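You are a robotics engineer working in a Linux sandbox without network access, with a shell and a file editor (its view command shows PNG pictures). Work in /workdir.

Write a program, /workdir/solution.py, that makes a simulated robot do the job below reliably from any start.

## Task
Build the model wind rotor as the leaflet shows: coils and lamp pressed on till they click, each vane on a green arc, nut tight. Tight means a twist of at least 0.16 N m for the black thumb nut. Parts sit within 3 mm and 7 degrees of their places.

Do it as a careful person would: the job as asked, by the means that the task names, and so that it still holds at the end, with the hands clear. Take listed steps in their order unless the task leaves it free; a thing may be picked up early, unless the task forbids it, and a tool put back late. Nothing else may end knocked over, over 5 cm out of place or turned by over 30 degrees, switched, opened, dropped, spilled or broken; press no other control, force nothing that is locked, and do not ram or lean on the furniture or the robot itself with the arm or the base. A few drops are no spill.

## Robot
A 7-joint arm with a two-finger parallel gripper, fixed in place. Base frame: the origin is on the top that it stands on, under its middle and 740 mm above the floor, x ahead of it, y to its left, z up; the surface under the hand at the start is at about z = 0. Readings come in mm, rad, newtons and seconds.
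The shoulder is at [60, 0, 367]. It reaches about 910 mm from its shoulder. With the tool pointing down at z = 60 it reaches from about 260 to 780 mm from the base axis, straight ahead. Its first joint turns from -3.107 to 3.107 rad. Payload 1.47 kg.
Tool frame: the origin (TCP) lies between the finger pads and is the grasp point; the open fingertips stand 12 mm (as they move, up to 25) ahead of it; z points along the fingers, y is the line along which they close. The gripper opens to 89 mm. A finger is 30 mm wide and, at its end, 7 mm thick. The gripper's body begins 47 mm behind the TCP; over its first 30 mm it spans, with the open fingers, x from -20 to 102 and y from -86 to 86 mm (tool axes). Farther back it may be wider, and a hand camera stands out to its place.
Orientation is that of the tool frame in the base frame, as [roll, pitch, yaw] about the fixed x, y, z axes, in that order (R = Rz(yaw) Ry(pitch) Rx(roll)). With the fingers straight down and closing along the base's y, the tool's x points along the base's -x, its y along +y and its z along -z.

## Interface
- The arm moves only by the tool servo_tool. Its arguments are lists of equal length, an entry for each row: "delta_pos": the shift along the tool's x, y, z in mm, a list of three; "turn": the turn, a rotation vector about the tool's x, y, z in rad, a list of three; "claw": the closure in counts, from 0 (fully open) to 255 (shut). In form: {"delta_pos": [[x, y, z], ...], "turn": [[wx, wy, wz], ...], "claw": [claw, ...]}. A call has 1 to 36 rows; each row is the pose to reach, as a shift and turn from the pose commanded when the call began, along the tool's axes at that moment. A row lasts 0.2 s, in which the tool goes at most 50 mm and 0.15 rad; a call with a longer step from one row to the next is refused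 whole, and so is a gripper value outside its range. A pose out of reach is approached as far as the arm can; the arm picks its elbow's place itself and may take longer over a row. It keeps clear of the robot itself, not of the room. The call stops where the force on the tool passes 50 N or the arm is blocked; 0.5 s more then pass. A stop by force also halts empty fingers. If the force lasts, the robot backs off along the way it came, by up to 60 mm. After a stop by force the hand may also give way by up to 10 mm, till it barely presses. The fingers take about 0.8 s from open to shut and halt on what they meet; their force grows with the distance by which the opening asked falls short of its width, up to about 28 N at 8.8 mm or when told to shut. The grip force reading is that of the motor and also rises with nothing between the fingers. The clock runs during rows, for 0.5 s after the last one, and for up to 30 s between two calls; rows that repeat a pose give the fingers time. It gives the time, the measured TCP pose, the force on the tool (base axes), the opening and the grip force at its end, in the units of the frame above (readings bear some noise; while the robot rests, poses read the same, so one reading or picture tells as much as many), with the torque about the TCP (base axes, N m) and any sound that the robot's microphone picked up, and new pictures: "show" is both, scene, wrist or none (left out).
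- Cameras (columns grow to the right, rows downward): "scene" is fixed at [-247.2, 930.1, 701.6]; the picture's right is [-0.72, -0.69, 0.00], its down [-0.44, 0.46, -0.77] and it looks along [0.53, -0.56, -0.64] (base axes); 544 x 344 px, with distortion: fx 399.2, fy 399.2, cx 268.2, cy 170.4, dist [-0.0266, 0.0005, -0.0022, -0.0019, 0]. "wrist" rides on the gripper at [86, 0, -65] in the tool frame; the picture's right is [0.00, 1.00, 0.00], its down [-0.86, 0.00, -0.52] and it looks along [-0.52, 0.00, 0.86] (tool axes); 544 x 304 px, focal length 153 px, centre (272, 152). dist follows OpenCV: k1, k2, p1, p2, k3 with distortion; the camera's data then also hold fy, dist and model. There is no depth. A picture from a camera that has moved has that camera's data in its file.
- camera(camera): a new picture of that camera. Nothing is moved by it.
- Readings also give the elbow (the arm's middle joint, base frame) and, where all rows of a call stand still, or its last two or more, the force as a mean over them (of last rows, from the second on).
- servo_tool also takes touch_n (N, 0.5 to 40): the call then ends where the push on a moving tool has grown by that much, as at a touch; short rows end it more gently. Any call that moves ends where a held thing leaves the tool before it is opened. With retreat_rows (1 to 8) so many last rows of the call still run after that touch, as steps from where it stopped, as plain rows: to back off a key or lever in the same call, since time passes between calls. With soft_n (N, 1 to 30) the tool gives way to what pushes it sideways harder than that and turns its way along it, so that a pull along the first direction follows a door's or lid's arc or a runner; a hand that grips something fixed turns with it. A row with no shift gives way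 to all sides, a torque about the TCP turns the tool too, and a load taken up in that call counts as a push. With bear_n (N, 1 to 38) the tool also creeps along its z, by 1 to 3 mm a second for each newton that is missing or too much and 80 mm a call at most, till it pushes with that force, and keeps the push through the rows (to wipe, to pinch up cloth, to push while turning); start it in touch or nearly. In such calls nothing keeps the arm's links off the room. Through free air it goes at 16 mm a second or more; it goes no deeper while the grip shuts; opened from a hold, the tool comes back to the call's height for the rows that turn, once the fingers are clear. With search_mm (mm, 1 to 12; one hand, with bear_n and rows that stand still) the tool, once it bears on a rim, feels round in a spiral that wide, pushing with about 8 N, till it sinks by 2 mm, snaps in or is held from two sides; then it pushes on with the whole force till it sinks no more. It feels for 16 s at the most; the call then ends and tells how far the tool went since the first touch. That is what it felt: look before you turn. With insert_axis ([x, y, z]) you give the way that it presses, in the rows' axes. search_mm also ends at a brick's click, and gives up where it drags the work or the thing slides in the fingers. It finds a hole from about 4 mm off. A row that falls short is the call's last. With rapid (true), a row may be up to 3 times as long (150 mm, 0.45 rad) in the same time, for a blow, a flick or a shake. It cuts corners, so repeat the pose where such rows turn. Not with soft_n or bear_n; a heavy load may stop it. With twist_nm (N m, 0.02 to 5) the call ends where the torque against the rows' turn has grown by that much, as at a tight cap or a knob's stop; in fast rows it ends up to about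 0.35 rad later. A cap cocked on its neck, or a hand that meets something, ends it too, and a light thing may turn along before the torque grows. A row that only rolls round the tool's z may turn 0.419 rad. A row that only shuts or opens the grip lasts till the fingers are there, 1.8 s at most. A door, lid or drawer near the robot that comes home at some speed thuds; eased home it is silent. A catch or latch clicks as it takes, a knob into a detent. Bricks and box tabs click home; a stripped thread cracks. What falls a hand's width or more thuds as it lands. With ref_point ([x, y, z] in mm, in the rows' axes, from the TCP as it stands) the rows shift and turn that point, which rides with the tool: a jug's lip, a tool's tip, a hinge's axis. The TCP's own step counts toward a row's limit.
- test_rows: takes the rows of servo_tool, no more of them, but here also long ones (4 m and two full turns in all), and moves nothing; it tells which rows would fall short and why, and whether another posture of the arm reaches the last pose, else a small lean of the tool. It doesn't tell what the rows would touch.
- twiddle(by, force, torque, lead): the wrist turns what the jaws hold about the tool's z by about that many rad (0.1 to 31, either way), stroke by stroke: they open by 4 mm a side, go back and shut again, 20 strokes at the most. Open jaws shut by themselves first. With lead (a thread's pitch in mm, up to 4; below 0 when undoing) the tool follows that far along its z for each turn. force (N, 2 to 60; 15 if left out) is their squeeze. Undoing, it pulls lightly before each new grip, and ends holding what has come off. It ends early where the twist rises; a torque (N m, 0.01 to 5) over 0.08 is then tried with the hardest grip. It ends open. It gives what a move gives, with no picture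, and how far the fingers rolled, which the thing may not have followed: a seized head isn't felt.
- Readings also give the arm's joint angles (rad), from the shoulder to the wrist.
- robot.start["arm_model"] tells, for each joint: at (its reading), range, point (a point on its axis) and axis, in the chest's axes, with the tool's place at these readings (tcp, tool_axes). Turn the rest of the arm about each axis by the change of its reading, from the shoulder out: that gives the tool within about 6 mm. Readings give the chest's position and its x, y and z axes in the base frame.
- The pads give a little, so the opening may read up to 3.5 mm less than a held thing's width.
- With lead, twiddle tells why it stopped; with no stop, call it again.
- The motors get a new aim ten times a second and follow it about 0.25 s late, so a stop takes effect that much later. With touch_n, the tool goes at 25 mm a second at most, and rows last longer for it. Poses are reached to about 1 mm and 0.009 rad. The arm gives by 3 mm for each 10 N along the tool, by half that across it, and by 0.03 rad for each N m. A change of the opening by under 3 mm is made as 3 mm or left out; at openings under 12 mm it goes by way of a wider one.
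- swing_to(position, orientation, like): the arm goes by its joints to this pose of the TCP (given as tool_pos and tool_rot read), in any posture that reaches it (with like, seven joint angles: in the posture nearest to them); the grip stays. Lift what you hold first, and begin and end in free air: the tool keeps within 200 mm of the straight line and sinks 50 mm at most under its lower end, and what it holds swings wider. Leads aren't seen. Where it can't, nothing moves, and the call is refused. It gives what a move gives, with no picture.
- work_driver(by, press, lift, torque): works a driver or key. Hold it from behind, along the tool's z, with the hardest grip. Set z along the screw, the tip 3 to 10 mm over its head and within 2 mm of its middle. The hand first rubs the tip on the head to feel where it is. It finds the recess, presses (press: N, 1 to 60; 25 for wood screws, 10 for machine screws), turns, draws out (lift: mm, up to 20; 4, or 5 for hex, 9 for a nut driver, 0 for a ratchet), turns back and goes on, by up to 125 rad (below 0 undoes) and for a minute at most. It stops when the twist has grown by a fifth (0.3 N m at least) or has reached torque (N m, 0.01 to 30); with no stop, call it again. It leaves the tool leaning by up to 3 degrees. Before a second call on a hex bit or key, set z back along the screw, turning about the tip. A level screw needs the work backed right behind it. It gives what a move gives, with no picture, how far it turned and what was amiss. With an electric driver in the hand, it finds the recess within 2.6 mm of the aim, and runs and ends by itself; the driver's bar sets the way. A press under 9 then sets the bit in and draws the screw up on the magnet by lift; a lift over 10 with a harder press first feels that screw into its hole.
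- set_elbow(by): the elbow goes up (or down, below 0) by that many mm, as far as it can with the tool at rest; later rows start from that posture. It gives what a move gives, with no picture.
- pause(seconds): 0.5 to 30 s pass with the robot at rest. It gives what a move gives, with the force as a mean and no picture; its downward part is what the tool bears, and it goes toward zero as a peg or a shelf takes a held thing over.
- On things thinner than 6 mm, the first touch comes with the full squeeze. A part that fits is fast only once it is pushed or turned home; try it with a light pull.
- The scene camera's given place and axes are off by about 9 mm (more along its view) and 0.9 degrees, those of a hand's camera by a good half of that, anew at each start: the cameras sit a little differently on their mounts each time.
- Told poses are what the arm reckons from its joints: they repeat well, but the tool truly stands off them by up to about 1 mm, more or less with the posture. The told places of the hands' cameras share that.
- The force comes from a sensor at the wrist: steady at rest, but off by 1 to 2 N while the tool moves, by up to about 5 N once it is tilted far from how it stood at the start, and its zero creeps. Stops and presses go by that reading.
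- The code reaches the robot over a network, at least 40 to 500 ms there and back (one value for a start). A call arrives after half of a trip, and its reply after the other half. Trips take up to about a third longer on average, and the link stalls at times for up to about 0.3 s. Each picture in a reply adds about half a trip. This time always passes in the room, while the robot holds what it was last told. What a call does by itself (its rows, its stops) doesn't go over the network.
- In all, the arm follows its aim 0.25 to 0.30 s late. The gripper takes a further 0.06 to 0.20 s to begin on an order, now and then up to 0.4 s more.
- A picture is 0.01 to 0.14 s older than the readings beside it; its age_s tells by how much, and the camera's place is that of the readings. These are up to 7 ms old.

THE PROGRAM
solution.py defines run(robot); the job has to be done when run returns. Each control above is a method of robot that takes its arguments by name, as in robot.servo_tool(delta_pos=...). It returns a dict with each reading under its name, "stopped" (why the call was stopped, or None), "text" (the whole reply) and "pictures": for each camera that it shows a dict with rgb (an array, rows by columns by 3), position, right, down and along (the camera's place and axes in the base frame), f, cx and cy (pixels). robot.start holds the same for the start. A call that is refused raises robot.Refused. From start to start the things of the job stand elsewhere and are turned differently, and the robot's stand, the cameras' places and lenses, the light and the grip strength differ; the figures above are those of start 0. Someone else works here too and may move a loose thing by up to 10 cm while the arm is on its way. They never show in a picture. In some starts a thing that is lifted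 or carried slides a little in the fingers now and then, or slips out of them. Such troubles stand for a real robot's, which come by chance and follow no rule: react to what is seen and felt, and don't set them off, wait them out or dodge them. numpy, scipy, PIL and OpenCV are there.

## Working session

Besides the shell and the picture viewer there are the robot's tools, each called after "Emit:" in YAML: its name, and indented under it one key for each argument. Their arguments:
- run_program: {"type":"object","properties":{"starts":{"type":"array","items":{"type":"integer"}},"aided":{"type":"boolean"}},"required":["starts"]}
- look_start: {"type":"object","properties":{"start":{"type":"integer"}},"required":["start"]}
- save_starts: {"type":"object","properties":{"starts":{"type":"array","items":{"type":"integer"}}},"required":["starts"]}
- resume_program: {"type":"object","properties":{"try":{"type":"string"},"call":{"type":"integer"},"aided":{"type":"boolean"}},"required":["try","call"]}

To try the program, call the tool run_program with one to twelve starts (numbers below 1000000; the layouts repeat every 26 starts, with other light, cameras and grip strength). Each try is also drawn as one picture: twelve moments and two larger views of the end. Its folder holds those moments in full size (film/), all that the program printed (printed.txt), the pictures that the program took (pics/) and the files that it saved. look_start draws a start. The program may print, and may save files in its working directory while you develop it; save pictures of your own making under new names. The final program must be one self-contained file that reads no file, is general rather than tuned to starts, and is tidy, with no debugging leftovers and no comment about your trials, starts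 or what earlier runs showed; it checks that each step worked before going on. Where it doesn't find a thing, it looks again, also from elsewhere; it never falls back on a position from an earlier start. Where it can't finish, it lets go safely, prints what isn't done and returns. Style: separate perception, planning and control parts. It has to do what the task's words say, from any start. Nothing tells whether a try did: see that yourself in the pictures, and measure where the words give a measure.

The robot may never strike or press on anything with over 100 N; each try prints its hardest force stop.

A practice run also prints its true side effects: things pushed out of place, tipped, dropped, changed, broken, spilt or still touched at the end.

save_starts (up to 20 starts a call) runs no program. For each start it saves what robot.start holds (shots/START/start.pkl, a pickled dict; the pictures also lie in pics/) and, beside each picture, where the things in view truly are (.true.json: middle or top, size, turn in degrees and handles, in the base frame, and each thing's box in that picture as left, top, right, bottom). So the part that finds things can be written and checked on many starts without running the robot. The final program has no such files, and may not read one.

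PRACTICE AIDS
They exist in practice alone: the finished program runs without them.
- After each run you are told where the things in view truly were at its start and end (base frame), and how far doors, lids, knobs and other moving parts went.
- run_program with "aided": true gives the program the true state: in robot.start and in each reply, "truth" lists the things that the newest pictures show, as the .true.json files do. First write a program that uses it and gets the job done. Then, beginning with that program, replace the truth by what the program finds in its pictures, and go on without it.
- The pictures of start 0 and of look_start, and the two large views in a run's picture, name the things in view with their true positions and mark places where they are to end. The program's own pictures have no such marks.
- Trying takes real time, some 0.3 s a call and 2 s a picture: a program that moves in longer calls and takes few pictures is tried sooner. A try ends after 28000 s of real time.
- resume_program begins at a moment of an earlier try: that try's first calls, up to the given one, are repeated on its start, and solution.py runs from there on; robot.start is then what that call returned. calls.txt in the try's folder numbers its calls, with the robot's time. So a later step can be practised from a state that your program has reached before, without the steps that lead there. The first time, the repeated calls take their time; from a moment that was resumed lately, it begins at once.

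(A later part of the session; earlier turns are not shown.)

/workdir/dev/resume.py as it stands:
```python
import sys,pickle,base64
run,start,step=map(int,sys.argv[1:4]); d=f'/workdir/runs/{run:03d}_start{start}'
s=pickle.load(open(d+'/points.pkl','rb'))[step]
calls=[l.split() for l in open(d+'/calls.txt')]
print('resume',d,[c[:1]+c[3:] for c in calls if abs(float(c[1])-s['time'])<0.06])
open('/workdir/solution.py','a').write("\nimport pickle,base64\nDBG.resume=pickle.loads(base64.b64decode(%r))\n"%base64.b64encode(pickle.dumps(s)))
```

View /workdir/v/a.png

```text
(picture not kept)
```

```bash
cd /workdir && cat build.sh && wc -l src/*
```

```text
Stand (same in base frame at all starts): x -125..145, y -125..215, z 60..100; pole (-85,170) r32. Shelf: underside z~650, front edge 80 in front of leaflet foot.
## Design
a_geometry, b_parts (Shape models), c_perception (View, Chart=top-down multi-view map + template match, contour fit), d_planning (analytic IK j3=0, clearance, route), e_control (Arm), f_task. Lines with '#DBG' are stripped for the final build.
Looks with vertical tool (wide FOV), pre-grasp picture verifies, in-hand picture detects slides. Lamp: tilted grasp straight onto its pin, release, press w/ shut fingers. relocate() when no feasible grasp.
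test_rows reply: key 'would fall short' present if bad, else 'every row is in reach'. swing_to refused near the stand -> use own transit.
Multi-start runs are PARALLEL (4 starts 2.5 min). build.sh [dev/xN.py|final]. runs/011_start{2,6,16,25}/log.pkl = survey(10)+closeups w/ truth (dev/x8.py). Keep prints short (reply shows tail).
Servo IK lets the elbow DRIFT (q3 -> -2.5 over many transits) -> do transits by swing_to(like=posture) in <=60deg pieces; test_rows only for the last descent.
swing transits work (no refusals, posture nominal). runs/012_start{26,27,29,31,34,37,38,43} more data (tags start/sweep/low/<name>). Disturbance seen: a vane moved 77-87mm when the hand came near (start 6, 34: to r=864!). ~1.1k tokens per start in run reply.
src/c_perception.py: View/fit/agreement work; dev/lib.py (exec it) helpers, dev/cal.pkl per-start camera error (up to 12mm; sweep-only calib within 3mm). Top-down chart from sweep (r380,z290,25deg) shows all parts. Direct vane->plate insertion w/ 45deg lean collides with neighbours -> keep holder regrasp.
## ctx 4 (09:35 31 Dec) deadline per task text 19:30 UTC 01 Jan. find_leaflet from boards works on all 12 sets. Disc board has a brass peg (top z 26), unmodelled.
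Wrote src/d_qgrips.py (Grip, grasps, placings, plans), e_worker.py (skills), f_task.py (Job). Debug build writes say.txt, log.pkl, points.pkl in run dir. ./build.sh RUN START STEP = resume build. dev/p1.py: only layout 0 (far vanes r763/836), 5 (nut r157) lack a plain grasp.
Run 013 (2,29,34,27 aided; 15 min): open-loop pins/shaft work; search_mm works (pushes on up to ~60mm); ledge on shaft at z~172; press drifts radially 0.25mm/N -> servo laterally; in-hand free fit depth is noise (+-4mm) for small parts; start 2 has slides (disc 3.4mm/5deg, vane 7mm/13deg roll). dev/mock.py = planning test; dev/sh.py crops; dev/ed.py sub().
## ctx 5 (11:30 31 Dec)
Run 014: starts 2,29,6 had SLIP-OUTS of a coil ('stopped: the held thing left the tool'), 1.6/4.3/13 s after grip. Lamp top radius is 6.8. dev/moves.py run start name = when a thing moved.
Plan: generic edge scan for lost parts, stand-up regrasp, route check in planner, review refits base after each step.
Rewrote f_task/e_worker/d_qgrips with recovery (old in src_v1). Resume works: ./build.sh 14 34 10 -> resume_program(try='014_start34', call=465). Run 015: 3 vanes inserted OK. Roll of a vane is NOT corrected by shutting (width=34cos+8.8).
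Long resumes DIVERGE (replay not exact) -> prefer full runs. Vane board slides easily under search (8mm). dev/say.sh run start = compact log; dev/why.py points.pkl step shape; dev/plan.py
#!/bin/bash
# build.sh : debug build;  build.sh RUN START STEP : resume build (prints the call number);  build.sh final
cd /workdir
L="src/a_geometry.py src/dbg.py $(ls src/[b-z]_*.py)"
if [ "$1" = final ]; then cat ${L/src\/dbg.py/} | grep -v '#DBG' | sed 's/ if not DBG.resume else None//' > solution.py
else cat $L > solution.py
  if [ -n "$3" ]; then python3 dev/resume.py "$@"; fi
fi
python3 -c "import solution" && wc -l solution.py
   186 src/a_geometry.py
   228 src/b_parts.py
   180 src/c_perception.py
   276 src/c_search.py
   180 src/d_planning.py
   230 src/d_qgrips.py
    57 src/dbg.py
   120 src/e_control.py
   283 src/e_worker.py
   272 src/f_task.py
  2012 total
```

```bash
cd /workdir && cat src/a_geometry.py src/dbg.py src/b_parts.py
```

```text
import functools
import heapq
import itertools
import math

import cv2
import numpy as np
from scipy import ndimage
from scipy.optimize import linear_sum_assignment
from scipy.spatial import Delaunay
from scipy.spatial.transform import Rotation

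# ======================================================================================
# Geometry (mm and rad; a pose is a 4 x 4 matrix)
# ======================================================================================

EX, EY, EZ = np.eye(3)
DEG = math.pi / 180


def norm(v):
    return np.linalg.norm(v, axis=-1)


def unit(v):
    v = np.asarray(v, float)
    return v / np.maximum(norm(v), 1e-12)[..., None]


def wrap(angle, period=2 * math.pi):
    return (angle + period / 2) % period - period / 2


def heading(angle):
    return np.stack([np.cos(angle), np.sin(angle), np.zeros_like(angle)], -1)


def azimuth(v):
    return math.atan2(v[1], v[0])


def angle_between(a, b):
    return math.acos(np.clip(unit(a) @ unit(b), -1, 1))


def rotation(vector):
    return cv2.Rodrigues(np.asarray(vector, float))[0]


def rotvec(matrix):
    return Rotation.from_matrix(matrix[:3, :3]).as_rotvec()


def axes_from(z, x):
    z = unit(z)
    x = unit(x - z * (z @ x))
    return np.column_stack([x, np.cross(z, x), z])


def make_pose(position=(0, 0, 0), axes=None):
    pose = np.eye(4)
    pose[:3, 3] = position
    if axes is not None:
        pose[:3, :3] = axes[:3, :3]
    return pose


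def flat_pose(position, yaw=0.0):
    return make_pose(position, rotation(EZ * yaw))


def spin(vector):
    return make_pose(axes=rotation(vector))


def inverse(pose):
    return make_pose(-pose[:3, :3].T @ pose[:3, 3], pose[:3, :3].T)


def carry(pose, points):
    return np.asarray(points, float) @ pose[:3, :3].T + pose[:3, 3]


def place_of(pose):
    return pose[:3, 3].copy()


def yaw_of(pose):
    return azimuth(pose[:3, 0])


def shifted(pose, shift):
    return make_pose(pose[:3, 3] + shift, pose)


def turned(pose, vector, about):
    turn = rotation(vector)
    return make_pose(about + turn @ (pose[:3, 3] - about), turn @ pose[:3, :3])


def turns(count):
    return [spin(EZ * 2 * math.pi * k / count) for k in range(count)]


def column(pose, heights):
    return [shifted(pose, EZ * height) for height in heights]


def at_height(point, z):
    return np.array([point[0], point[1], z], float)


def apart(a, b):
    """Distance between points as seen from above."""
    return norm(np.asarray(a)[..., :2] - np.asarray(b)[..., :2])


def blend(a, b, share):
    turn = rotation(rotvec(b[:3, :3] @ a[:3, :3].T) * share)
    return make_pose(a[:3, 3] + (b[:3, 3] - a[:3, 3]) * share, turn @ a[:3, :3])


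def difference(a, b):
    """How far apart two poses are, in mm and in rad."""
    return norm(a[:3, 3] - b[:3, 3]), math.acos(np.clip(((a[:3, :3] * b[:3, :3]).sum() - 1) / 2, -1, 1))


def steps(a, b, length, turn):
    """Poses on the straight way from a to b, without a."""
    shift, angle = difference(a, b)
    count = max(1, math.ceil(max(shift / length, angle / turn)))
    return [blend(a, b, (k + 1) / count) for k in range(count)]


class Box:
    """A solid block."""

    def __init__(self, low, high, frame=np.eye(4)):
        self.low, self.high = np.minimum(low, high) * 1.0, np.maximum(low, high) * 1.0
        self.frame, self.into = frame, inverse(frame)

    def skeleton(self):
        ends, points = list(zip(self.low, self.high)), []
        for axis, (low, high) in enumerate(ends):
            along = np.linspace(low, high, min(10, 2 + int((high - low) / 6)))
            points += itertools.product(*ends[:axis], along, *ends[axis + 1:])
        return carry(self.frame, np.unique(points, axis=0))

    def hides(self, points, eye, skin):
        start = carry(self.into, points)
        way = carry(self.into, eye) - start + 1e-9
        a, b = (self.low + skin - start) / way, (self.high - skin - start) / way
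        return np.minimum(a, b).max(1).clip(0) < np.maximum(a, b).min(1).clip(None, 1)

    def distance(self, points):
        local = carry(self.into, points)
        out = np.maximum(self.low - local, local - self.high)
        return norm(out.clip(0)) + out.max(-1).clip(None, 0)


class Rod:
    """A solid cylinder along z."""

    def __init__(self, radius, low, high, at=(0, 0)):
        self.radius, self.low, self.high, self.at = radius, low, high, np.array(at[:2], float)

    def skeleton(self):
        around = np.linspace(0, 2 * math.pi, int(np.clip(self.radius, 3, 32)), endpoint=False)
        levels = np.linspace(self.low, self.high, min(20, 2 + int((self.high - self.low) / 10)))
        return np.concatenate([heading(around) * self.radius + at_height(self.at, z) for z in levels])

    def hides(self, points, eye, skin):
        start, way = points[:, :2] - self.at, eye - points + 1e-9
        a, b = (way[:, :2] ** 2).sum(1), (start * way[:, :2]).sum(1)
        root = np.sqrt((b * b - a * ((start ** 2).sum(1) - (self.radius - skin) ** 2)).clip(0))
        low = (self.low + skin - points[:, 2]) / way[:, 2]
        high = (self.high - skin - points[:, 2]) / way[:, 2]
        enter = np.maximum((-b - root) / a, np.minimum(low, high)).clip(0)
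        return enter < np.minimum((root - b) / a, np.maximum(low, high)).clip(None, 1)

    def distance(self, points):
        z = points[..., 2]
        out = np.stack([apart(points, self.at) - self.radius, np.maximum(self.low - z, z - self.high)], -1)
        return norm(out.clip(0)) + out.max(-1).clip(None, 0)




class DBG:  #DBG
    log, tag, time, truth, stock, resume, points, lines = [], '', 0, None, [], None, {}, []  #DBG
    @staticmethod  #DBG
    def reply(r):  #DBG
        keys = ('time', 'tool_', 'ft_', 'torque', 'opening', 'gripper_f', 'joint', 'elbow', 'chest', 'mean f', 'stops so')  #DBG
        DBG.time = r.get('time', 0)  #DBG
        extra = [l[:330] for l in r.get('text', '').split('\n') if l and not l.startswith(keys) and 'as was asked' not in l]  #DBG
        if extra: DBG.say('    >', extra)  #DBG
    @staticmethod  #DBG
    def picture(arm, r):  #DBG
        pic = dict(r['pictures']['wrist']); DBG.truth = r.get('truth')  #DBG
        pic.update(tag=DBG.tag, pose=arm.pose, q=arm.joints, opening=arm.opening, truth=r.get('truth'), time=DBG.time, step=max(DBG.points, default=0)); DBG.log.append(pic)  #DBG
    @staticmethod  #DBG
    def note(**k):  #DBG
        if DBG.log: DBG.log[-1].update(k)  #DBG
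    @staticmethod  #DBG
    def error(thing):  #DBG
        key = {'vane': 'rotor vane', 'white plate': 'white', 'green plate': 'green'}.get(thing.shape.name, thing.shape.name)  #DBG
        t = min([t for t in DBG.truth or [] if key in t['name']], key=lambda t: norm(thing.middle - t['centre']), default=None)  #DBG
        if not t: return ''  #DBG
        per = {'vane': 180, 'base': 360, 'white plate': 90, 'green plate': 90, 'magnet disc': 90}.get(thing.shape.name)  #DBG
        return 'ERR%s' % np.round(thing.middle - t['centre'], 1) + (' yaw %.1f' % wrap(yaw_of(thing.pose) / DEG - t['yaw'], per) if per else '') + ' tilt %d' % t['tilt']  #DBG
    @staticmethod  #DBG
    def nearest(sc, pose, op, load=None, ign=()):  #DBG
        if posture(pose) is None: return 'ik'  #DBG
        bodies = [Thing(hand_shape(round(op)), pose)] + ([Thing(load.shape, pose @ load.pose)] if load else [])  #DBG
        g = min((h.gap(t, 30), h.shape.name[:1] + '-' + t.shape.name[:6]) for t in sc.things if t not in ign for h in bodies); c = sc.clearance(pose, op, load, 30, ign)  #DBG
        return 'ok' if c >= 30 else 'arm %.0f' % c if c < g[0] - .1 and g[0] > 0 else '%s %.1f' % (g[1], g[0])  #DBG
    @staticmethod  #DBG
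    def why(sc, a, b, op, load):  #DBG
        return [([int(p[2, 3]) for _, p in sc.exits(x, op, load)] or [DBG.nearest(sc, p, op, load) for p in column(x, (0, 23, 45, 90))], posture(x)) for x in (a, b)]  #DBG
    @staticmethod  #DBG
    def say(*a):  #DBG
        DBG.lines.append(' '.join(' '.join(str(np.round(x, 2) if isinstance(x, (float, np.floating)) else np.round(x, 1) if isinstance(x, np.ndarray) else x).split()) for x in (DBG.time, '#%d' % (len(DBG.log) - 1)) + a))  #DBG
    @staticmethod  #DBG
    def checkpoint(job, k, name):  #DBG
        import copy; DBG.say('=====', k, name)  #DBG
        DBG.points[k] = copy.deepcopy(dict(step=k, time=DBG.time, camera=vars(job.camera), claw=job.arm.claw, aim=job.arm.aim, things=[dict(pose=t.pose, shape=t.shape.name, carrier=t.carrier and job.scene.things.index(t.carrier)) for t in job.scene.things[2:]]))  #DBG
    @staticmethod  #DBG
    def restore(job):  #DBG
        s = DBG.resume  #DBG
        if not s: return 0  #DBG
        job.camera = Camera.__new__(Camera); vars(job.camera).update(s['camera']); job.arm.claw, job.arm.aim = s['claw'], s['aim']  #DBG
        job.scene = DBG.scene(s)  #DBG
        return s['step']  #DBG
    @staticmethod  #DBG
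    def scene(s):  #DBG
        scene = Scene(); names = {v.name: v for v in list(globals().values()) if isinstance(v, Shape)}  #DBG
        scene.things += [Thing(names[t['shape']], t['pose']) for t in s['things']]  #DBG
        for a, t in zip(scene.things[2:], s['things']): a.carrier = scene.all(BASE)[0] if t.get('built_in') else t.get('carrier') and scene.things[t['carrier']]  #DBG
        return scene  #DBG
    @staticmethod  #DBG
    def save():  #DBG
        import pickle; pickle.dump(DBG.log, open('log.pkl', 'wb')); pickle.dump(DBG.points, open('points.pkl', 'wb')); open('say.txt', 'w').write('\n'.join(DBG.lines) + '\n')  #DBG
np.set_printoptions(precision=2, suppress=True, linewidth=170)  #DBG


# ======================================================================================
# Models of the kit's parts, the furniture and the hand
# ======================================================================================

ANY, DARK, LIGHT, GREEN = range(4)  # what tells the inner side of an edge from the outer


class Edge:
    """A crease or a printed line: points, their tangents and the ways that lead outward."""

    def __init__(self, points, tangents, outward, cue):
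        self.rows, self.cue = np.stack(np.broadcast_arrays(points, tangents, outward), 1), cue

    def seen_from(self, eye):
        return self.rows


class Flank:
    """The outlines of a cone with foot and head at (radius, z), where its normal's y exceeds facing."""

    def __init__(self, foot, head, at=(0, 0), cue=ANY, facing=-2.0):
        foot, head = np.array(foot, float), np.array(head, float)
        self.profile = foot + np.outer(shares(norm(head - foot) / 3), head - foot)
        self.slope, self.at, self.cue, self.facing = unit(head - foot), at_height(at, 0), cue, facing

    def seen_from(self, eye):
        eye = eye - self.at
        (radius, z), (dr, dz) = self.profile[0], self.slope
        cosine = (radius * dz - (z - eye[2]) * dr) / (dz * max(norm(eye[:2]), 1e-6))
        sides = [np.zeros((0, 3, 3))]
        for sign in (-1, 1) if abs(cosine) < 1 else ():
            out = heading(azimuth(eye) + sign * math.acos(cosine))
            points = self.at + np.outer(self.profile[:, 0], out) + np.outer(self.profile[:, 1], EZ)
            if out[1] > self.facing:
                sides.append(np.stack(np.broadcast_arrays(points, out * dr + EZ * dz, out * dz - EZ * dr), 1))
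        return np.concatenate(sides)


def shares(count):
    count = max(2, int(count))
    return (np.arange(count) + 0.5) / count


def circle(radius, z, at=(0, 0), cue=ANY):
    out = heading(2 * math.pi * shares(np.clip(2.4 * radius, 12, 72)))
    return Edge(out * radius + at_height(at, z), np.cross(EZ, out), out, cue)


def line(a, b, outward, cue=ANY):
    a, b = np.array(a, float), np.array(b, float)
    return Edge(a + np.outer(shares(min(norm(b - a) / 2.5, 30)), b - a), unit(b - a), outward, cue)


def rectangle(x, y, z, cue=ANY):
    return [edge for s in (1, -1) for edge in (line((s * x, 2 - y, z), (s * x, y - 2, z), s * EX, cue),
                                               line((2 - x, s * y, z), (x - 2, s * y, z), s * EY, cue))]


class Shape:
    """The solids that a thing is made of and the edges that it shows, in its own frame."""

    def __init__(self, name, solids, edges=()):
        self.name, self.solids, self.edges = name, solids, edges
        skeletons = [solid.skeleton() for solid in solids]
        self.points = np.concatenate(skeletons)
        self.lows, self.highs = np.swapaxes([(points.min(0) - 2, points.max(0) + 2) for points in skeletons], 0, 1)
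        self.bounds = Box(self.points.min(0), self.points.max(0))
        self.middle = (self.bounds.low + self.bounds.high) / 2
        self.size = norm(self.points - self.middle).max()
        self.radius, self.height = norm(self.points[:, :2]).max(), self.bounds.high[2]

    def hides(self, points, eye, skin=0.25):
        return np.any([solid.hides(points, eye, skin) for solid in self.solids], 0)

    def distance(self, points, limit):
        points = points[((points > self.bounds.low - limit) & (points < self.bounds.high + limit)).all(1)]
        if not len(points):
            return limit
        near = ((points.max(0) > self.lows - limit) & (points.min(0) < self.highs + limit)).all(1)
        return min([limit] + [solid.distance(points).min() for solid in itertools.compress(self.solids, near)])


class Thing:
    """A shape at a pose. Once it is built in, it has a carrier; once it is looked at closely, views."""

    def __init__(self, shape, pose):
        self.shape, self.pose, self.carrier, self.views = shape, pose, None, []

    @property
    def points(self):
        return carry(self.pose, self.shape.points)

    @property
    def top(self):
        return at_height(self.middle, self.points[:, 2].max())

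    @property
    def level(self):
        return abs(self.pose[2, 2]) > 0.9999

    @property
    def middle(self):
        return carry(self.pose, self.shape.middle)

    @property
    def upright(self):
        return abs(self.pose[2, 2]) > 0.9

    def gap(self, other, limit):
        """The least distance to another thing, or the limit if that is less."""
        if math.dist(self.middle, other.middle) > self.shape.size + other.shape.size + limit:
            return limit
        mine = inverse(other.pose) @ self.pose
        limit = other.shape.distance(carry(mine, self.shape.points), limit)
        return self.shape.distance(carry(inverse(mine), other.shape.points), limit) if limit > 0 else limit


def ring(name, radius, height, bore, cue=ANY):
    edges = [circle(radius, height), circle(bore, height, cue=cue), circle(radius, 0), circle(bore, 0),
             Flank((radius, 1), (radius, height - 1))]
    return Shape(name, [Rod(radius, 0, height)], edges)


def lying_poses(shape):
    """The ways in which a part lies along x, with its middle over the origin."""
    height = (shape.bounds.high - shape.middle)[1]
    return [make_pose(EZ * height, axes_from(EX, x)) @ make_pose(-shape.middle) for x in ((EY, -EY) if shape is VANE else [EZ])]


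def plate_holes():
    return [circle(3.15, PLATE, heading(k * math.pi / 2) * (SLOT + s * POST)) for k in range(4) for s in (1, -1)]


def base_shape():
    solids = [Box((-100, -75, 0), (100, 75, BASE_TOP)), Rod(3.8, BASE_TOP, SHAFT_TOP)]
    edges = rectangle(100, 75, BASE_TOP - 2) + [Flank((3.8, BASE_TOP + 3), (3.8, SHAFT_TOP - 3)), circle(3.1, SHAFT_TOP)]
    for pin in COIL_PINS + [LAMP_PIN]:
        solids.append(Rod(3, BASE_TOP, PIN_TOP, pin))
        edges.append(Flank((3.3, BASE_TOP + 1), (3.0, PIN_TOP - 3), pin))
    return Shape("base", solids, edges)


def vane_shape():
    """Two posts with a pin at each end, and a bent wall between them that bulges toward y."""
    bend, centre = 19.0, np.array([0, VANE_APEX - 19.0, 0])
    solids = [Box((bend - 2.2, -4, -VANE_END), (bend - 0.3, 4, VANE_END), flat_pose(centre, math.pi / 2 + angle))
              for angle in np.linspace(-0.87, 0.87, 5)]
    edges = [Flank((bend, 2 - VANE_END), (bend, VANE_END - 2), centre, GREEN, facing=0.35)]
    wall, around = heading(math.pi / 2 + np.linspace(-1.05, 1.05, 14)), heading(2 * math.pi * shares(10))
    for end, radius in itertools.product((EZ, -EZ), (bend, bend - 2)):
        edges.append(Edge(centre + wall * radius + end * VANE_END, np.cross(EZ, wall), end, GREEN))
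    for post in (POST * EX, -POST * EX):
        solids += [Rod(POST_RADIUS, -VANE_END, VANE_END, post), Rod(2.5, -VANE_TIP, VANE_TIP, post)]
        edges.append(Flank((POST_RADIUS, 2 - VANE_END), (POST_RADIUS, VANE_END - 2), post, GREEN))
        for s in (1, -1):
            edges.append(Edge(post + around * POST_RADIUS + s * EZ * VANE_END, np.cross(EZ, around), s * EZ, GREEN))
            edges.append(Flank((2.8, s * (VANE_END + 2.2) - 2), (2.8, s * (VANE_END + 2.2) + 2), post, GREEN))
    return Shape("vane", solids, edges)


def board_shape(name, holders, pegs):
    x, y = 135, 155.3
    solids = [Box((-x, -y, 0), (x, y, BOARD_TOP))] + [Rod(3.5, BOARD_TOP, 27, peg) for peg in pegs]
    for s in (1, -1):
        solids += [Box((s * x, -y, 0), (s * (x - 3.8), y, 10)), Box((-x, s * y, 0), (x, s * (y - 3.8), 10))]
    solids += [Box((-28.3, -10.2, -9), (28.3, 22.3, 0), make_pose(holder)) for holder in holders]
    holes = [circle(3.4, holder[2], holder + s * POST * EX, DARK) for holder in holders for s in (1, -1)]
    return Shape(name, solids, rectangle(x, y, 10) + holes)


def leaflet_shapes():
    """A card that leans back from its foot, toward y; and the room round it and up to the wall, to be kept out of."""
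    face = make_pose((0, 0, 5.7), rotation(EX * 60.3 * DEG))
    edges = [line(*carry(face, [(s * 211, 5, 0), (s * 211, 150, 0)]), s * EX, LIGHT) for s in (1, -1)]
    edges.append(line(*carry(face, [(-205, 0, 0), (205, 0, 0)]), -EY, LIGHT))
    return (Shape("leaflet", [Box((-211, 0, -6), (211, 301, 0), face)], edges),
            Shape("backdrop", [Box((-222, 10, -60), (222, 312, 8), face), Box((-900, 180, 0), (900, 600, 600))]))


def finger_tip(opening):
    """How far ahead of the TCP the fingers end."""
    return math.sqrt(55 ** 2 - (opening / 2 - 8.9) ** 2) - 29.5


@functools.lru_cache(maxsize=None)
def hand_shape(opening, whole=True):
    """The whole hand, or what its own camera sees of it."""
    half, tip = opening / 2, finger_tip(opening)
    solids = [Box((-20, -50, -125), (30, 50, -47))]
    if whole:
        solids += [Rod(44, -250, -125), Box((-58, -19, -117), (-20, 19, -78)), Box((-38, -45, -125), (38, 45, -77)),
                   Box((73, -15, -97), (102, 15, -62)), Box((30, -15, -130), (90, 15, -90))]
    for s in (1, -1):
        solids += [Box((-15, s * half, tip - 10), (15, s * (half + 7), tip)),
                   Box((-15, s * half, tip - 40), (15, s * (half + 13), tip - 10)),
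                   Box((-15, s * (half + 2), tip - 58), (15, s * (half + 26), tip - 40)),
                   Box((-15, s * (half + 2), -95), (15, s * (half + 42), tip - 58))]
    return Shape("hand", solids)


BASE_TOP, PIN_TOP, SHAFT_TOP, BOARD_TOP, PLATE = 22.0, 35.0, 185.0, 6.0, 6.0
SLOT, POST, POST_RADIUS, VANE_APEX, VANE_END, VANE_TIP = 46.0, 17.0, 4.4, 15.1, 43.0, 48.6
COIL_PINS = [np.array([26.3 * a, 26.3 * b, BASE_TOP]) for a in (1, -1) for b in (1, -1)]
LAMP_PIN = np.array([80.6, -56.2, BASE_TOP])
HOLDERS = [np.array([x, y, 14.3]) for x in (60, -60) for y in (25, 95)]

BASE, VANE = base_shape(), vane_shape()
VANE_HOLES = Shape("holes", [Box((-25, -8, -VANE_TIP), (25, 8, -VANE_END))], [circle(3.3, -VANE_END, s * POST * EX, DARK) for s in (1, -1)])
COIL, BEARING, TUBE = ring("coil", 12.9, 18, 4.9), ring("bearing", 10.8, 21, 4.75, DARK), ring("spacer tube", 8.8, 71, 4.5)
COLLAR, NUT = ring("collar", 10.8, 9, 4.7), ring("thumb nut", 14.8, 15, 4.25)
LAMP = Shape("lamp", [Rod(10.8, 0, 14), Rod(9.1, 14, 24), Rod(6.8, 24, 32)],
             [circle(10.8, 0), circle(4, 0), circle(10.8, 14), circle(6.8, 32), Flank((10.8, 1), (10.8, 13.5)),
              Flank((9.2, 15), (9.1, 24)), Flank((9.1, 24.5), (6.8, 32))])
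DISC = Shape("magnet disc", [Rod(52, 0, 8), Box((-11.1, -11.1, 8), (11.1, 11.1, 28))],
             [circle(52, 8), circle(4.2, 28)] + rectangle(11.1, 11.1, 28)
             + [circle(9.4, 8.6, heading((k + 0.5) * math.pi / 4) * 37) for k in range(8)])
WHITE_PLATE = Shape("white plate", [Rod(72, 0, PLATE), Box((-15.9, -15.9, PLATE), (15.9, 15.9, 18))],
                    [circle(72.3, PLATE)] + rectangle(15.9, 15.9, 18) + rectangle(11.4, 11.4, 18) + plate_holes())
GREEN_PLATE = Shape("green plate", [Rod(72, 0, PLATE), Rod(13.8, PLATE, 18)],
                    [circle(72, PLATE), circle(13.8, 18), circle(4.45, 18)] + plate_holes())
VANE_BOARD, DISC_BOARD = board_shape("vane board", HOLDERS, []), board_shape("disc board", [], [(85, 110.5)])
LEAFLET, BACKDROP = leaflet_shapes()
ROTOR = Shape("rotor", [Rod(73, 43, 149), Rod(15, 149, SHAFT_TOP)])
TABLE = Shape("table", [Box((-2000, -2000, -100), (2000, 2000, 0))])
STAND = Shape("robot's stand", [Box((-125, -125, 58), (145, 215, 100)), Box((-125, -70, 0), (90, 160, 58)),
                                Rod(32, 100, 900, (-85, 170))])
```

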